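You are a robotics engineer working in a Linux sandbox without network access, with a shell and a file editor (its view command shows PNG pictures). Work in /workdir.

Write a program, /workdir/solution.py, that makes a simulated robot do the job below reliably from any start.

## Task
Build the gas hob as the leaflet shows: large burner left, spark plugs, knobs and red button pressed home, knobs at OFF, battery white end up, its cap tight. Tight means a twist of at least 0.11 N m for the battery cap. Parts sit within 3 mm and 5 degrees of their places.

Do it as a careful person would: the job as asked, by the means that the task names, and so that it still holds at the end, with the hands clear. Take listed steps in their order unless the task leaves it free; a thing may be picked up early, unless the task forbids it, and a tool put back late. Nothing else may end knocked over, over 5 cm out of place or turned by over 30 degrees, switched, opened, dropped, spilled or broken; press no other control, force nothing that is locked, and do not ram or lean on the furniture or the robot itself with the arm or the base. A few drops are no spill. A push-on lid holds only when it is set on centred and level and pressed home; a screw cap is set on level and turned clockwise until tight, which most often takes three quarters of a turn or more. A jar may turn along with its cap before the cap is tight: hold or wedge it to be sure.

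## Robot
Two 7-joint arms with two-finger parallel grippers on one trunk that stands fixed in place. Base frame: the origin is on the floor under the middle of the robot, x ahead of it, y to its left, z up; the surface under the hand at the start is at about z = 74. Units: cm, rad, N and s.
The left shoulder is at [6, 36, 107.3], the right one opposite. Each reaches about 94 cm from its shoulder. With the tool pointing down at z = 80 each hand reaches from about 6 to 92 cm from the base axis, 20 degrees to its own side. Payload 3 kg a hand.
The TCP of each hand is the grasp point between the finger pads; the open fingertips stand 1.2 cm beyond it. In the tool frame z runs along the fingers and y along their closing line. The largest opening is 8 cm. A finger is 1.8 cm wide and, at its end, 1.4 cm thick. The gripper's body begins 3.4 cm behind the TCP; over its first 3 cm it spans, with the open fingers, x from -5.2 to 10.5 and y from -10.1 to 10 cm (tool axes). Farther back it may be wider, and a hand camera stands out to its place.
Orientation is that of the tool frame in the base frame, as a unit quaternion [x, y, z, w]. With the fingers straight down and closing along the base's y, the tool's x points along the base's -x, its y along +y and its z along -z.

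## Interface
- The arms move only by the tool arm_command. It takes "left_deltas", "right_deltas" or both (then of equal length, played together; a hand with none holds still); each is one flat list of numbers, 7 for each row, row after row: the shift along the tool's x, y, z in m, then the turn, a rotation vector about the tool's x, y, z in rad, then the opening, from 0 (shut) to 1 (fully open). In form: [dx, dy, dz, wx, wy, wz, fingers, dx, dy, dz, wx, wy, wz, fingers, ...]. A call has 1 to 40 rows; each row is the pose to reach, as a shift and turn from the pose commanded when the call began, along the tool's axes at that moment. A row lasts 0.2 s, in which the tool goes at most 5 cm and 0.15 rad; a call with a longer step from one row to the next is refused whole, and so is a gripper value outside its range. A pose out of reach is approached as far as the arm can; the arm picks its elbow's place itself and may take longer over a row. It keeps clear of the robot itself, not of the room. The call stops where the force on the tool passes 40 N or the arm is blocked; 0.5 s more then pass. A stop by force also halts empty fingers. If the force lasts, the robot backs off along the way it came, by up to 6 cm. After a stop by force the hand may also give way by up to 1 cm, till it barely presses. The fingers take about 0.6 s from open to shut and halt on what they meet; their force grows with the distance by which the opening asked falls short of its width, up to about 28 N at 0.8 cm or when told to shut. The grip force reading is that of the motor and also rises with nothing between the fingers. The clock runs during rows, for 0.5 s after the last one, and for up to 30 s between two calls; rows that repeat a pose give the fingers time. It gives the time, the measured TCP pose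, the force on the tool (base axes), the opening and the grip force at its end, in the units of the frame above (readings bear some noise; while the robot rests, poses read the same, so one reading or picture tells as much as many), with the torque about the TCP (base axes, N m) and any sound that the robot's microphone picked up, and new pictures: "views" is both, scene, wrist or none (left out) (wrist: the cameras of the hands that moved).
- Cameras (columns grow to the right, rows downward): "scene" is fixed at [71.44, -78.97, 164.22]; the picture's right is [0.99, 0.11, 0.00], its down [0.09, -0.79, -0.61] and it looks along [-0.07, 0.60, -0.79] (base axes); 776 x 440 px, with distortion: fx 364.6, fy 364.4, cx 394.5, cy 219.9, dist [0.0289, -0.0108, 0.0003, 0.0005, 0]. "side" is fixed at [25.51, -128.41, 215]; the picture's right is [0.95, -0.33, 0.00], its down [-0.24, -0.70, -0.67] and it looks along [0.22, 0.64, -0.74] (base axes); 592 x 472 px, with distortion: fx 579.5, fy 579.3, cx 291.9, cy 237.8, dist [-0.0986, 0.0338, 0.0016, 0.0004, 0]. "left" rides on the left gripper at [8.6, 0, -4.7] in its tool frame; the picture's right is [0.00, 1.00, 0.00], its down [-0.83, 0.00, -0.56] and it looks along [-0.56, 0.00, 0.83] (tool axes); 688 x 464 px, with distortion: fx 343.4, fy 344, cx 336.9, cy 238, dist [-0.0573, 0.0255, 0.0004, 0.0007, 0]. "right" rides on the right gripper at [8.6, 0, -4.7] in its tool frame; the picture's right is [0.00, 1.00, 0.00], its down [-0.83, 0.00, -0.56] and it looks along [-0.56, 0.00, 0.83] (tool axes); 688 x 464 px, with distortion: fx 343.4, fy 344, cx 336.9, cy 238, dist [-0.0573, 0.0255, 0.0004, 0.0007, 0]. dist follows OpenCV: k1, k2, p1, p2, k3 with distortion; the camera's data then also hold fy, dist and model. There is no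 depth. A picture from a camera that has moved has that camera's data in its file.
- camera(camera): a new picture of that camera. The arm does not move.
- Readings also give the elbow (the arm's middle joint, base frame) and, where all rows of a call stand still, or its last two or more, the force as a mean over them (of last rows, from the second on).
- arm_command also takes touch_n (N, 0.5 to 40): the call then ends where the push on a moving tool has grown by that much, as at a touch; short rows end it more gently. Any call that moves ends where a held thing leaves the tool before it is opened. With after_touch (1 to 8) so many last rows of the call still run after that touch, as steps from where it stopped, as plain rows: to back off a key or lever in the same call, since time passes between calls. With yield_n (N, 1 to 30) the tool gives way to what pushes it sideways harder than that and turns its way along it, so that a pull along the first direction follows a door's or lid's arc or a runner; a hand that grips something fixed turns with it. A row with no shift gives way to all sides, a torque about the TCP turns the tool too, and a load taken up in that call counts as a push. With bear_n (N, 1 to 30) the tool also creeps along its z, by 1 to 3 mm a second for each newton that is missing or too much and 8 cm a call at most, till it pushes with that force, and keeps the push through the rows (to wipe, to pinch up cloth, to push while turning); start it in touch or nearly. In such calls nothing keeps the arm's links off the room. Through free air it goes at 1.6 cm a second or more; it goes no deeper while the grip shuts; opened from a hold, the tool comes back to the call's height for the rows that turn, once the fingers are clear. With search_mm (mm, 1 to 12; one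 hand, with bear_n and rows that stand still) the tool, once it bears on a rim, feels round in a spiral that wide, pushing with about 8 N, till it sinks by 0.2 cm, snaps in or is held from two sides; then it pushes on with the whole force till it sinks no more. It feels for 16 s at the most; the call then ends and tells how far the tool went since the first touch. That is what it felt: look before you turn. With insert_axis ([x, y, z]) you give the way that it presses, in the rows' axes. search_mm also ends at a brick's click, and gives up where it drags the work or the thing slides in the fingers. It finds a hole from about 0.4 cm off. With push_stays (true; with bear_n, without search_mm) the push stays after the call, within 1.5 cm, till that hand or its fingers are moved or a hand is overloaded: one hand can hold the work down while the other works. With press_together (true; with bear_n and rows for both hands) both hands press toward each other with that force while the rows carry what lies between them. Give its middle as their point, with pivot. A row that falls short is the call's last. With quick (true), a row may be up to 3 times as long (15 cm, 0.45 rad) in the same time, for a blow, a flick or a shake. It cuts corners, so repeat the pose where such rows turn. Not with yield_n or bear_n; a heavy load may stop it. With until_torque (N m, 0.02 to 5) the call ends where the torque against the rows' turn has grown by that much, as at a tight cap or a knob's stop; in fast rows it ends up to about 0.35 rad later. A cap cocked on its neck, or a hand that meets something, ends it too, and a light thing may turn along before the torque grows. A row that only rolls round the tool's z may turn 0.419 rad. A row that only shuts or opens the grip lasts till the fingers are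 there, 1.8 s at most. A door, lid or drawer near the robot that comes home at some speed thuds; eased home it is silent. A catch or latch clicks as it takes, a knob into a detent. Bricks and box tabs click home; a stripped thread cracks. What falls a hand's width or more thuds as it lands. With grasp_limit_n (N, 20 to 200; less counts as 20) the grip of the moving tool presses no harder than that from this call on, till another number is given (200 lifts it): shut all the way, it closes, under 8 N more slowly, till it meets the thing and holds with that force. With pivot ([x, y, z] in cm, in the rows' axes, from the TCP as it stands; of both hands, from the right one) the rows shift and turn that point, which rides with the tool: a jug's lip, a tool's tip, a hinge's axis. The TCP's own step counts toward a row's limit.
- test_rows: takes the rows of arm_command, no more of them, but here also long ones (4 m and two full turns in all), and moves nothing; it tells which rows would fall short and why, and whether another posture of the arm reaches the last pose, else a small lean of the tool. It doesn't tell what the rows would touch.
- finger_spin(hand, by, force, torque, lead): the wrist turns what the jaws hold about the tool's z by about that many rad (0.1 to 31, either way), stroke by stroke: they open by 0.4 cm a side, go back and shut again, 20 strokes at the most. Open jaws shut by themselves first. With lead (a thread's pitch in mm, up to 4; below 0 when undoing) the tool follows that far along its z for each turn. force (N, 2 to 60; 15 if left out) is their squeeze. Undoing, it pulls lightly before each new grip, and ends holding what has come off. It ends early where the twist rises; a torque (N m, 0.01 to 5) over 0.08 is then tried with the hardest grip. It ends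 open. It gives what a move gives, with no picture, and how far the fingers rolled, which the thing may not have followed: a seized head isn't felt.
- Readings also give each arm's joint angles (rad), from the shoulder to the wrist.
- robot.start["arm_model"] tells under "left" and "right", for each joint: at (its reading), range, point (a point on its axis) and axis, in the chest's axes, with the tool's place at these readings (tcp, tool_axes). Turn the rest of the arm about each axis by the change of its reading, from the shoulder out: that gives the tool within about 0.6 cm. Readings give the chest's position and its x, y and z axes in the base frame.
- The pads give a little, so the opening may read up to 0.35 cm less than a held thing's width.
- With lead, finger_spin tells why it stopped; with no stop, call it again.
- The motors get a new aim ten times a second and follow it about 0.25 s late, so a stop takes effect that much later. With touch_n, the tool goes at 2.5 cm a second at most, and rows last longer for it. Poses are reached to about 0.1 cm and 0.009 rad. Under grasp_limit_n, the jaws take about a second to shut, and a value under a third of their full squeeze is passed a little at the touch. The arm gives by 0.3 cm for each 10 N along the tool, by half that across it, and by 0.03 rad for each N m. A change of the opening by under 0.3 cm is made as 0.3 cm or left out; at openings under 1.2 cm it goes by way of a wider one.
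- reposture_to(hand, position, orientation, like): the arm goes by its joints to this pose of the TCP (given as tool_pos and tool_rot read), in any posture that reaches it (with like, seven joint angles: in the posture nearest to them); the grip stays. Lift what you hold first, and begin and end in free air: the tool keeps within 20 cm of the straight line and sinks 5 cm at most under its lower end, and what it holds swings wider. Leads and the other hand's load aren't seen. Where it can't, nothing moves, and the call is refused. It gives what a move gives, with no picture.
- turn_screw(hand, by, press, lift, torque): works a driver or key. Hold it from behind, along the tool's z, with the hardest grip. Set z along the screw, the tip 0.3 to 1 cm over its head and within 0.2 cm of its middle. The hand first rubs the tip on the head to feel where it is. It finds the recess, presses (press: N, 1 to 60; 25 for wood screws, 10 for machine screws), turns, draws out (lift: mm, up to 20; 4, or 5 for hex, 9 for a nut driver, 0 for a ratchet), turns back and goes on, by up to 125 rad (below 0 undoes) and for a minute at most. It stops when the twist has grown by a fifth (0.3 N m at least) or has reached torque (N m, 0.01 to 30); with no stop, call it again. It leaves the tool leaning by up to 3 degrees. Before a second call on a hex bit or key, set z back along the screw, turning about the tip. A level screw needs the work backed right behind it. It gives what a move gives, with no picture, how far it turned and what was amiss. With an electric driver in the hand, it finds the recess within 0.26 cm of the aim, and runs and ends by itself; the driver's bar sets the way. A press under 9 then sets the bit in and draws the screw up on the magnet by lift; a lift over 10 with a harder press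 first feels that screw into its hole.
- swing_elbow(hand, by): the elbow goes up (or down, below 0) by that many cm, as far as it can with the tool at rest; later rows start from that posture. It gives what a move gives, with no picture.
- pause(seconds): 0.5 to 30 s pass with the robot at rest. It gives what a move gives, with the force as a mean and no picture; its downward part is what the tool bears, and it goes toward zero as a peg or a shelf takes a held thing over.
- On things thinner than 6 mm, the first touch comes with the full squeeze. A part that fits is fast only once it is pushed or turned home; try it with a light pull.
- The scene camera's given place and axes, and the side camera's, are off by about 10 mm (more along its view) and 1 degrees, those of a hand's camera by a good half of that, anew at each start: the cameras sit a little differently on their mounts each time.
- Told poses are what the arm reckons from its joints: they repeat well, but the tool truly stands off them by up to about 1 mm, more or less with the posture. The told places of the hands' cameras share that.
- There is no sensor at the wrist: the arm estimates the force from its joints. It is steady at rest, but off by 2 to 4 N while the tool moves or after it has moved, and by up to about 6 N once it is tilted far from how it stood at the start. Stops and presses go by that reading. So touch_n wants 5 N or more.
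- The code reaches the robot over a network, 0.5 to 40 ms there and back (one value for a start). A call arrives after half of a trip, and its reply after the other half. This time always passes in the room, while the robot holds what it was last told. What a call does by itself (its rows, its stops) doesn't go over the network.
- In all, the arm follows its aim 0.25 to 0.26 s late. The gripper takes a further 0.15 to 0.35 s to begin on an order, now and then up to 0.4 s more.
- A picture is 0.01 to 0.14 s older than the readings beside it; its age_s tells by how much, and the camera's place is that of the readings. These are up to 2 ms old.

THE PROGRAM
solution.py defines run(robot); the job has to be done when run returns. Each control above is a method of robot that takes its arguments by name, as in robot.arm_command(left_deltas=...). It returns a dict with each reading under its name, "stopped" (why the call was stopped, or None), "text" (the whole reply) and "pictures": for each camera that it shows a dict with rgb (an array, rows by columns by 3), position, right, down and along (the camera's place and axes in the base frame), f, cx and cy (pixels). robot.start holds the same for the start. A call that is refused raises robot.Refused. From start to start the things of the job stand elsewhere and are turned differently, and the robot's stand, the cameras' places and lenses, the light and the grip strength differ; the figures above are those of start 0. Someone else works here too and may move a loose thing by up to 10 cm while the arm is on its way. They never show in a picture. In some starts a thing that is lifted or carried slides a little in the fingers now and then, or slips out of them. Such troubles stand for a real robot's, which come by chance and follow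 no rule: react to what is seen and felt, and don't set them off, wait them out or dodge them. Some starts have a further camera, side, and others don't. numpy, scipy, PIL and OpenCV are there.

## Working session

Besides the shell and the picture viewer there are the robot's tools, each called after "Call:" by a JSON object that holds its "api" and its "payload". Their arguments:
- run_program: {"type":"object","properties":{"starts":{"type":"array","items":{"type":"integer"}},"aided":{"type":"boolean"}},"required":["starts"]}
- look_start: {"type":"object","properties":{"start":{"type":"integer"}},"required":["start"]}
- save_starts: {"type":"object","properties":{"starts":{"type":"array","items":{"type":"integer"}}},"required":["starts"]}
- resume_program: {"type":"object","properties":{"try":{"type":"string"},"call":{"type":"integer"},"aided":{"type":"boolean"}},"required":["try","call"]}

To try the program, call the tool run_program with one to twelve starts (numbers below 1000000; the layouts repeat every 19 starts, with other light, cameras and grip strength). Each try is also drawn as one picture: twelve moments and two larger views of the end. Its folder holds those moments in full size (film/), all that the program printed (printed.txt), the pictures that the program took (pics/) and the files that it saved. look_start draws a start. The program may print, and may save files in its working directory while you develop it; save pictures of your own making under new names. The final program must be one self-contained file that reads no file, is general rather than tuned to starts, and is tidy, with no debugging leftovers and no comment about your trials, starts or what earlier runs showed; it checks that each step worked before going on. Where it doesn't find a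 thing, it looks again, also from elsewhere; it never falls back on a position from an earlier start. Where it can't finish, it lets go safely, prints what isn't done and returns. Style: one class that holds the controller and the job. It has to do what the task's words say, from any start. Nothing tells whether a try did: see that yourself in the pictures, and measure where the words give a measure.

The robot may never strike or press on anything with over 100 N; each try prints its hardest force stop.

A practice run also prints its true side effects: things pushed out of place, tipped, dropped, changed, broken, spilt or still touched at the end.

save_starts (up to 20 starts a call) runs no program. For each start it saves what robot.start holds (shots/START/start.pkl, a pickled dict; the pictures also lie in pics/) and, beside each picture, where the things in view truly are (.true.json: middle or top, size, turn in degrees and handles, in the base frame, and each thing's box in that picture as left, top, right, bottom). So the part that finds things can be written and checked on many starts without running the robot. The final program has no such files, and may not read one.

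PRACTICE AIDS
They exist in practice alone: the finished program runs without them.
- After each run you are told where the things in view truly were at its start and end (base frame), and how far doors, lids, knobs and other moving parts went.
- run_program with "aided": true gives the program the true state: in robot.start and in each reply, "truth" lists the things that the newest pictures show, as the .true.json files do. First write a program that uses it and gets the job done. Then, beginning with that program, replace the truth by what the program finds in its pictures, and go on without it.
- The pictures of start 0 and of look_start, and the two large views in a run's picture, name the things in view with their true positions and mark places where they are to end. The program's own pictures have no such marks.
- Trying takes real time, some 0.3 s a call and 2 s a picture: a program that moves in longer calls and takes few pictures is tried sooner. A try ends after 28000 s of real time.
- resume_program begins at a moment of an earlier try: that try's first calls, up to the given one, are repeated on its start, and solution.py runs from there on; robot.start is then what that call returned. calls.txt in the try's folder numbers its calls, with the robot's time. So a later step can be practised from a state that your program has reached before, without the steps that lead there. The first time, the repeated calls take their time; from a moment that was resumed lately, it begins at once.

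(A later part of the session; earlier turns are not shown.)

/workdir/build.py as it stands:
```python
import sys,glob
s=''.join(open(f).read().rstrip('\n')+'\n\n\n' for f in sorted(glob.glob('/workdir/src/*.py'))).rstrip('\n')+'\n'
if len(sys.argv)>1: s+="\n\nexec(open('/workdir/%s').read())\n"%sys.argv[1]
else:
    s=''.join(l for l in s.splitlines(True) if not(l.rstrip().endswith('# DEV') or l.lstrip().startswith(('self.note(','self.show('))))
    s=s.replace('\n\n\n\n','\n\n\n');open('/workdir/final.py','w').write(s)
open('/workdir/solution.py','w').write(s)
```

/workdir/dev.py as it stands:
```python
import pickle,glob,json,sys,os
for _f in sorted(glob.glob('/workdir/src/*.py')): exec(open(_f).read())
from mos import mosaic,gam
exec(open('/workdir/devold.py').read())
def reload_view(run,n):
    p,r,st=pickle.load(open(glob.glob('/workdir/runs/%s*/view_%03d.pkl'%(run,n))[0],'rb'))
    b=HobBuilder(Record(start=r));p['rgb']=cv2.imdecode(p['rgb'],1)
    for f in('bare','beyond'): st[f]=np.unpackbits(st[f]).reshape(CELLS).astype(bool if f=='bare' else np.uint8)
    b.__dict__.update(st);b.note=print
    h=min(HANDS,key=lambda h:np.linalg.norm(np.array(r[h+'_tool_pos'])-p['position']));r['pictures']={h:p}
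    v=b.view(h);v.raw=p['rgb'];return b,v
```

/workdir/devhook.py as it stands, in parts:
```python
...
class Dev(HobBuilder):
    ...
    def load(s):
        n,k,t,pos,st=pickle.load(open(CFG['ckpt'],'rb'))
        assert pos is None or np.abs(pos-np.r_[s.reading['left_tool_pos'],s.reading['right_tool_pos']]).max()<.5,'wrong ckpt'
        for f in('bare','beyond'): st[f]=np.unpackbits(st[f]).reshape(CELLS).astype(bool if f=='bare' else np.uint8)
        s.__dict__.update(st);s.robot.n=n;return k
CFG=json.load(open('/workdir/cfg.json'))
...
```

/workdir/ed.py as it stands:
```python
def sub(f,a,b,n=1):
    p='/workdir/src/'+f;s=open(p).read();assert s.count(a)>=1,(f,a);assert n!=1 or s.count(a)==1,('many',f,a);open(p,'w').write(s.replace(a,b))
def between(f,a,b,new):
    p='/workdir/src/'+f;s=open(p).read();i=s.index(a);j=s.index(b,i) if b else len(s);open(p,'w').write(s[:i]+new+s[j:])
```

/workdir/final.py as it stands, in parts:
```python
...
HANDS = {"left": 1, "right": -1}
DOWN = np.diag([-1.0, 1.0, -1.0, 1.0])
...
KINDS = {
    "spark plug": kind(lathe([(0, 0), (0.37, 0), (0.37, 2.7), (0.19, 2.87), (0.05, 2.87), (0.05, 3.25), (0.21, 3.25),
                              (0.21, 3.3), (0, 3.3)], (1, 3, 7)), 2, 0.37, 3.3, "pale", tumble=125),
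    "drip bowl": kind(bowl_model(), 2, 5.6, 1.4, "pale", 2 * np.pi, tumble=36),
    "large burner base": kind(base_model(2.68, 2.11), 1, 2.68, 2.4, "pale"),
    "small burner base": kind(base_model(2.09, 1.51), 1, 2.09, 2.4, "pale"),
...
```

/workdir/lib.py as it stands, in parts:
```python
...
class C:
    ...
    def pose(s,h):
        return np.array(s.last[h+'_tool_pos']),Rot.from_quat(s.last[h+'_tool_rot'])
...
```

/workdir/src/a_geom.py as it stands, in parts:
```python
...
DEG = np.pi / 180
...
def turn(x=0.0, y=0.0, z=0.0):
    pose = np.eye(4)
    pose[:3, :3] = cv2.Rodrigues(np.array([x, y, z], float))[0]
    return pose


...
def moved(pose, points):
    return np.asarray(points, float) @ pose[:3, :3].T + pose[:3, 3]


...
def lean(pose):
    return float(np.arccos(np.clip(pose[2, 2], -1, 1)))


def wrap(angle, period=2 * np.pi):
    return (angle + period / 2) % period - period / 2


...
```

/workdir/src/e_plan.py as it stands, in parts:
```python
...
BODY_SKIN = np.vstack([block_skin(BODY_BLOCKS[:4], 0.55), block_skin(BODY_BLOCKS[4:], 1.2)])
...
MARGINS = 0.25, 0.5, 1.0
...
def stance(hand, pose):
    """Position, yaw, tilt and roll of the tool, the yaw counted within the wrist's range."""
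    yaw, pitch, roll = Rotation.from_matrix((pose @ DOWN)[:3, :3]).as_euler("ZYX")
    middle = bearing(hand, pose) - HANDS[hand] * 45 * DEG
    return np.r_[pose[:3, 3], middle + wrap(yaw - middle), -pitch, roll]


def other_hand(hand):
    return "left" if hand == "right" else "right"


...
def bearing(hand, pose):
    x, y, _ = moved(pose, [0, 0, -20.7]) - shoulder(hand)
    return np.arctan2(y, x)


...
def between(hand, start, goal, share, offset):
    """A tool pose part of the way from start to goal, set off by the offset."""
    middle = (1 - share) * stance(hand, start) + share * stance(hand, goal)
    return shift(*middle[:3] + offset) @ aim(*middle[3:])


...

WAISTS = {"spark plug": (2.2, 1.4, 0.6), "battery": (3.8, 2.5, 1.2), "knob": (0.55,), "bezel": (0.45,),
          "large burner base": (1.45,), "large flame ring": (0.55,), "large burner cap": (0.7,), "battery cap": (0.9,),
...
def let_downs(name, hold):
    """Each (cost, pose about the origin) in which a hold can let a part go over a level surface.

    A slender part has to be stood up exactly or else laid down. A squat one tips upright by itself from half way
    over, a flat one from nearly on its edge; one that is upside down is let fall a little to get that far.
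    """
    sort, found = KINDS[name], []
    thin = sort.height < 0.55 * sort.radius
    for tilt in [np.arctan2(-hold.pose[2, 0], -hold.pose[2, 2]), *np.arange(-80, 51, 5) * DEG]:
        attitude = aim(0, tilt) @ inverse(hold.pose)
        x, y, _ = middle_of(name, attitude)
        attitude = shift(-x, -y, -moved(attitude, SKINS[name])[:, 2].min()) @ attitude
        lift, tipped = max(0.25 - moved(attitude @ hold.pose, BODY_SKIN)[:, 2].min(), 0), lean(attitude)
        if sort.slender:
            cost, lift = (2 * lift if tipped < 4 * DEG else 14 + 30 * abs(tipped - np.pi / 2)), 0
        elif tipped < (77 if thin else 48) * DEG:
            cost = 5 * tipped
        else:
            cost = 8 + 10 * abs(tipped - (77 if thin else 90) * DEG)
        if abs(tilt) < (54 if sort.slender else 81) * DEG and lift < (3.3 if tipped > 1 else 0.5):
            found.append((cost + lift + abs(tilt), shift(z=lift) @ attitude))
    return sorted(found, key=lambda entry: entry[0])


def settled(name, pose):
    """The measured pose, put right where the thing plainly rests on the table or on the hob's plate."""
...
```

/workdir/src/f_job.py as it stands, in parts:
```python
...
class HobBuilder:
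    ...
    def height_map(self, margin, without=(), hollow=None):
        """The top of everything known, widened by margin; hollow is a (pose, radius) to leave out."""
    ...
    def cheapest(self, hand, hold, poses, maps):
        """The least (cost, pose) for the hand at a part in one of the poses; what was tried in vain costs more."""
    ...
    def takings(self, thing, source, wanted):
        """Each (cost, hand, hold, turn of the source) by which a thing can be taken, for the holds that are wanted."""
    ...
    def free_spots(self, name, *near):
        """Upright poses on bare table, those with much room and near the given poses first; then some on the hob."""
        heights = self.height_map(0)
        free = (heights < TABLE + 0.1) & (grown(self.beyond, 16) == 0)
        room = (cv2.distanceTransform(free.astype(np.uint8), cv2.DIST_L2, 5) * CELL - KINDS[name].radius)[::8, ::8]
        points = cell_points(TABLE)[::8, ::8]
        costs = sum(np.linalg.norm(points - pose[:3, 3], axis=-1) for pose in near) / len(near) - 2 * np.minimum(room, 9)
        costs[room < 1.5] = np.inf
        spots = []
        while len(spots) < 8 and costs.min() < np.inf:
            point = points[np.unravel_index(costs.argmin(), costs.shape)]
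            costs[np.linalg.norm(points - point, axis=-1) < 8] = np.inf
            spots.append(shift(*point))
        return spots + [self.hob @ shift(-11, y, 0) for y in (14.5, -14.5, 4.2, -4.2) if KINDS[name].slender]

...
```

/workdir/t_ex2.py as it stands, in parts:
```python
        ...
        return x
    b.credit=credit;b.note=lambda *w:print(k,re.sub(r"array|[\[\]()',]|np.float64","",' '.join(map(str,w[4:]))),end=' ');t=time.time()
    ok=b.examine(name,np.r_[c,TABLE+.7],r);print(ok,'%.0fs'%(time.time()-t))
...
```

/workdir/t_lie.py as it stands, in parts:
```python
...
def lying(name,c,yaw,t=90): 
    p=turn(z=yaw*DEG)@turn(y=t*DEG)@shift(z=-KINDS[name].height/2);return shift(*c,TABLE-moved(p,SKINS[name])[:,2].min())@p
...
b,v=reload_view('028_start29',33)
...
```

```bash
cd /workdir && python3 t_lie.py 2>&1 | grep -v Gimbal | cut -c1-150 | sed -n '2,3p;6,7p;10,16p;18,19p;22,30p'; python3 build.py devhook.py; echo '{"ckpt":["/workdir/runs/028_start29/ckpt_022.pkl","/workdir/runs/028_start30/ckpt_021.pkl"],"drops":[0,1,2,3,4,5],"dropfirst":1,"count":6,"attempts":6}' > cfg.json; sed -i 's/s.__dict__.update(st);s.robot.n=n;return k/s.__dict__.update(st);s.robot.n=n;s.ims=[];return k/' devhook.py
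```

```text
spark plug (50.5, -4.2) -53 NONE 6s
spark plug (50.5, -4.2) 37 push left [47 -5 75 30  0  0] [49 -4 75 30  0  0] lean 90 low 0.0 2s
spark plug (55.5, -9) -53 right right [ 55  -9  75 187 -15   0] [ 48 -10  75   0 -15   0] lean 90 low 0.0 1s
spark plug (55.5, -9) 37 right right [56 -9 76  7 20  0] [ 54 -27  76  60  20   0] lean 90 low 0.0 1s
spark plug (45, 30) -53 direct right [ 46  29  76 -53 -49   0] [ 76 -20  83 108  41   0] lean 0 low 6.3 0s
spark plug (45, 30) 37 right left [ 46  31  76  37 -49   0] [ 59   5  83 -27  40   0] lean 1 low 6.2 5s
spark plug (45, 30) 127 right left [ 45  30  75 -53   0   0] [50 26 75 90  0  0] lean 90 low 0.0 5s
spark plug (45, 30) 217 direct right [ 44  29  76 217 -49   0] [ 76 -20  83 108  41   0] lean 0 low 6.3 1s
battery (54.5, -19) -53 right left [ 55 -20  75  -8  10   0] [  49  -20   75 -120    0    0] lean 97 low 0.0 1s
battery (54.5, -19) 37 right right [ 56 -18  76  -8  20   0] [ 48 -18  76  60  20   0] lean 90 low 0.0 1s
battery (54.5, -19) 127 right right [ 55 -20  76  -8  20   0] [ 57 -27  76   0  20   0] lean 90 low 0.0 2s
battery (50, -60) -53 right right [ 51 -61  75 -53   0   0] [ 57 -67  75  30   0   0] lean 90 low 0.0 4s
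battery (50, -60) 37 right right [ 51 -59  76  37 -42   0] [59  4 84 33 45  0] lean 3 low 6.2 3s
battery cap (50, -60) -53 right right [ 50 -60  76 -23  25   0] [ 55 -67  77  30 -65   0] lean 90 low 2.1 3s
small burner cap (50, -60) -53 right right [ 50 -60  76  -8  25   0] [  57  -60   79 -150  -80    0] lean 75 low 2.9 3s
small burner base (50, -60) -53 right right [ 50 -60  76 -38  25   0] [ 57 -68  77  30 -65   0] lean 90 low 1.5 3s
knob (50, -60) -53 right right [ 49 -59  77 127  25   0] [ 57 -67  76  60 -50   0] lean 35 low 0.3 2s
knob (50, -60) 37 right right [ 50 -60  77  37 -49   0] [ 55 -67  76 -30  30   0] lean 31 low 0.3 2s
knob (50, -60) 127 right right [ 51 -61  77 -53  25   0] [ 57 -67  76  60 -50   0] lean 35 low 0.3 1s
knob (50, -60) 217 right right [ 51 -59  77  37  25   0] [ 57 -67  76  60 -50   0] lean 35 low 0.3 2s
red button (50, -60) -53 right right [ 50 -60  76 -23  20   0] [ 55 -67  78  30 -70   0] lean 90 low 3.0 2s
```

```bash
cd /workdir && cat > /tmp/e1.py <<'E'
import sys;sys.path.insert(0,'/workdir')
from ed import *
sub('f_job.py','costs[room < 1.5] = np.inf','costs[room < (4.5 if KINDS[name].slender else 1.5)] = np.inf')
sub('e_plan.py','(2 * lift if tipped < 4 * DEG else','(2 * lift + 30 * tipped if tipped < 3 * DEG else')
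E
python3 /tmp/e1.py; cat > d.py <<'E'
exec(open('/workdir/t_lie.py').read().split("for name,c,k,t in")[0])
name='battery'
th=Record(name=name,pose=settled(name,lying(name,(50,-60),37)),fitted=False);b.things.append(th)
maps=[b.height_map(m,[th]) for m in MARGINS];spots=b.free_spots(name,th.pose)
for c,hand,h,s in b.takings(th,th.pose,lambda h:not h.rough and lean(h.pose@DOWN)<54*DEG):
    m,a=let_downs(name,h)[0];print(round(c,1),hand,round(lean(h.pose@DOWN)/DEG),round(m,1),round(lean(a)/DEG),moved(a@h.pose,BODY_SKIN)[:,2].min().round(2),[round(b.cheapest(hand,h,[sp@turn(z=y*DEG)@a for y in range(0,360,30)],maps)[0],1) for sp in spots])
E
python3 d.py | sed 's/np.float64//g'
```

```text
[('block', array([ 52., -11.])), ('bezel', array([51.,  6.])), ('battery', array([ 46., -14.])), ('knob', array([51., -1.])), ('spark plug', array([ 52., -15.]))]
4.2 right 52 5.9 0 -2.25 [inf, inf, inf, inf, inf, inf, inf, inf, (0.1), (0.1), (0.2), (0.1)]
5.3 right 48 4.2 0 -1.43 [inf, inf, inf, inf, inf, inf, inf, inf, (0.1), (0.1), (0.1), (0.1)]<string>:476: UserWarning: Gimbal lock detected. Setting third angle to zero since it is not possible to uniquely determine all angles.
<string>:480: UserWarning: Gimbal lock detected. Setting third angle to zero since it is not possible to uniquely determine all angles.
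```

```bash
cd /workdir && cat > /tmp/e1.py <<'E'
import sys;sys.path.insert(0,'/workdir')
from ed import *
sub('e_plan.py','"battery": (3.8, 2.5, 1.2)','"battery": (4.45, 3.0, 1.4)')
between('e_plan.py','''    yaw, pitch, roll = Rotation''','def other_hand','''    axes, middle = pose @ DOWN, bearing(hand, pose) - HANDS[hand] * 45 * DEG
    yaw = middle + wrap(np.arctan2(axes[1, 0], axes[0, 0]) - middle)
    return np.r_[pose[:3, 3], yaw, np.arcsin(np.clip(axes[2, 0], -1, 1)), np.arctan2(axes[2, 1], axes[2, 2])]


''')
E
python3 /tmp/e1.py; python3 d.py | sed 's/np.float64//g'; python3 build.py devhook.py
```

```text
[('block', array([ 52., -11.])), ('bezel', array([51.,  6.])), ('battery', array([ 46., -14.])), ('knob', array([51., -1.])), ('spark plug', array([ 52., -15.]))]
5.2 right 52 4.6 0 -1.6 [inf, inf, inf, inf, inf, inf, inf, inf, (0.1), (0.1), (0.1), (0.1)]
```

Call:
{"api": "resume_program", "payload": {"try": "028_start29", "call": 22, "aided": true}}

```text
start 29: the program ran to its end; ended at 1128 s after 269 calls; force stops 0; side effects: none; picture: runs/029_start29/film.png
truly, at the start (base frame, cm): gas hob middle [70.0, -10.0, 78.2], turned -87.0 degrees; drip bowl middle [53.5, 17.5, 74.7], turned 158.0 degrees; large burner base middle [62.1, -52.1, 75.2], turned -135.0 degrees; large flame ring middle [61.5, 32.1, 74.5], turned -98.0 degrees; large burner cap middle [67.3, -63.5, 74.6], turned 69.0 degrees; pan support middle [77.4, 17.6, 76.7], turned -92.0 degrees; knob bezel middle [51.3, 6.0, 74.4], turned -107.0 degrees; drip bowl middle [59.4, -38.8, 74.7], turned 169.0 degrees; small burner base middle [77.7, 35.0, 75.2], turned -169.0 degrees; small flame ring middle [48.6, -39.4, 74.5], turned 20.0 degrees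; small burner cap middle [59.7, 45.6, 74.6], turned -60.0 degrees; pan support middle [80.3, -42.7, 76.7], turned -12.0 degrees; knob bezel middle [48.5, -24.7, 74.4], turned -124.0 degrees; igniter battery middle [46.0, -13.7, 76.5], turned 55.0 degrees; spark plug middle [52.0, -7.6, 76.1], turned -86.0 degrees; hob knob middle [50.6, -0.9, 75.2], turned -126.0 degrees
truly, at the end (base frame, cm): gas hob middle [70.0, -10.0, 78.2], turned -87.0 degrees; drip bowl middle [71.2, -1.1, 80.9], turned -87.0 degrees; large burner base middle [71.2, -1.1, 81.6], turned -142.0 degrees; large flame ring middle [61.5, 32.1, 74.5], turned -98.0 degrees; large burner cap middle [67.3, -63.5, 74.6], turned 69.0 degrees; pan support middle [77.4, 17.6, 76.7], turned -92.0 degrees; knob bezel middle [51.3, 5.9, 74.4], turned -106.0 degrees; drip bowl middle [72.2, -18.7, 80.9], turned -87.0 degrees; small burner base middle [72.1, -18.7, 81.6], turned 142.0 degrees; small flame ring middle [48.6, -39.4, 74.5], turned 20.0 degrees; small burner cap middle [59.7, 45.6, 74.6], turned -60.0 degrees; pan support middle [80.3, -42.7, 76.7], turned -12.0 degrees; knob bezel middle [48.5, -24.7, 74.4], turned -124.0 degrees; igniter battery middle [46.0, -13.7, 76.5], turned 55.0 degrees; hob knob middle [50.6, -0.9, 75.2], turned -126.0 degrees; spark plug middle [74.9, -0.9, 81.9], turned -72.0 degrees
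Setback: test drop
Setback: test drop
Setback: the spark plug is not where it was
Setback: the spark plug was missed
Setback: test drop
Setback: test drop
Setback: test drop
Setback: test drop
```

Call:
{"api": "resume_program", "payload": {"try": "028_start30", "call": 21, "aided": true}}

```text
start 30: the program ran to its end; ended at 1359 s after 218 calls; force stops 0; side effects: none; picture: runs/030_start30/film.png
truly, at the start (base frame, cm): gas hob middle [71.1, -0.6, 78.2], turned -89.0 degrees; drip bowl middle [59.9, 30.4, 74.7], turned 13.0 degrees; large burner base middle [82.7, -50.0, 75.2], turned 73.0 degrees; large flame ring middle [72.4, 44.4, 74.5], turned -88.0 degrees; large burner cap middle [72.5, -51.0, 74.6], turned 34.0 degrees; pan support middle [77.8, 27.8, 76.7], turned -76.0 degrees; knob bezel middle [53.9, 11.5, 74.4], turned -78.0 degrees; drip bowl middle [62.5, -29.0, 74.7], turned 35.0 degrees; small burner base middle [50.3, 42.1, 75.2], turned -132.0 degrees; small flame ring middle [63.0, -47.7, 74.5], turned -32.0 degrees; small burner cap middle [61.6, 57.5, 74.6], turned 19.0 degrees; pan support middle [84.1, -32.9, 76.7], turned -32.0 degrees; knob bezel middle [54.0, -17.2, 74.4], turned -89.0 degrees; igniter battery middle [55.5, 2.9, 76.5], turned -15.0 degrees; spark plug middle [50.2, 4.9, 76.1], turned -91.0 degrees; hob knob middle [46.5, 9.8, 75.2], turned 175.0 degrees
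truly, at the end (base frame, cm): gas hob middle [71.1, -0.6, 78.2], turned -89.0 degrees; drip bowl middle [72.6, 8.2, 80.9], turned -89.0 degrees; large burner base middle [72.6, 8.3, 81.6], turned 105.0 degrees; large flame ring middle [72.4, 44.4, 74.5], turned -88.0 degrees; large burner cap middle [72.5, -51.0, 74.6], turned 34.0 degrees; pan support middle [77.8, 27.8, 76.7], turned -76.0 degrees; knob bezel middle [53.9, 11.5, 74.4], turned -78.0 degrees; drip bowl middle [72.7, -9.4, 80.9], turned -90.0 degrees; small burner base middle [72.8, -9.4, 81.6], turned 174.0 degrees; small flame ring middle [63.0, -47.7, 74.5], turned -32.0 degrees; small burner cap middle [61.6, 57.5, 74.6], turned 19.0 degrees; pan support middle [84.1, -32.9, 76.7], turned -32.0 degrees; knob bezel middle [54.0, -17.2, 74.4], turned -89.0 degrees; igniter battery middle [55.5, 2.9, 76.5], turned -15.0 degrees; spark plug middle [76.4, -9.3, 81.9], turned -116.0 degrees; hob knob middle [46.5, 9.8, 75.2], turned 175.0 degrees
Setback: test drop
Setback: test drop
Setback: the spark plug was not found
Setback: test drop
Setback: the drip bowl was missed
Setback: test drop
Setback: test drop
Setback: test drop
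```

```bash
cd /workdir && cat cfg.json && wc -l src/*.py && ls runs | tail -20
```

```text
{"ckpt":["/workdir/runs/028_start29/ckpt_022.pkl","/workdir/runs/028_start30/ckpt_021.pkl"],"drops":[0,1,2,3,4,5],"dropfirst":1,"count":6,"attempts":6}
   191 src/a_geom.py
   120 src/b_models.py
   273 src/c_vision.py
   252 src/d_survey.py
   266 src/e_plan.py
   896 src/f_job.py
  1998 total
019_start20
020_start20
021_start20
022_start21
022_start22
022_start23
023_start21
023_start22
023_start23
024_start24
024_start25
024_start26
025_start26
026_start25
027_start27
027_start28
028_start29
028_start30
029_start29
030_start30
```

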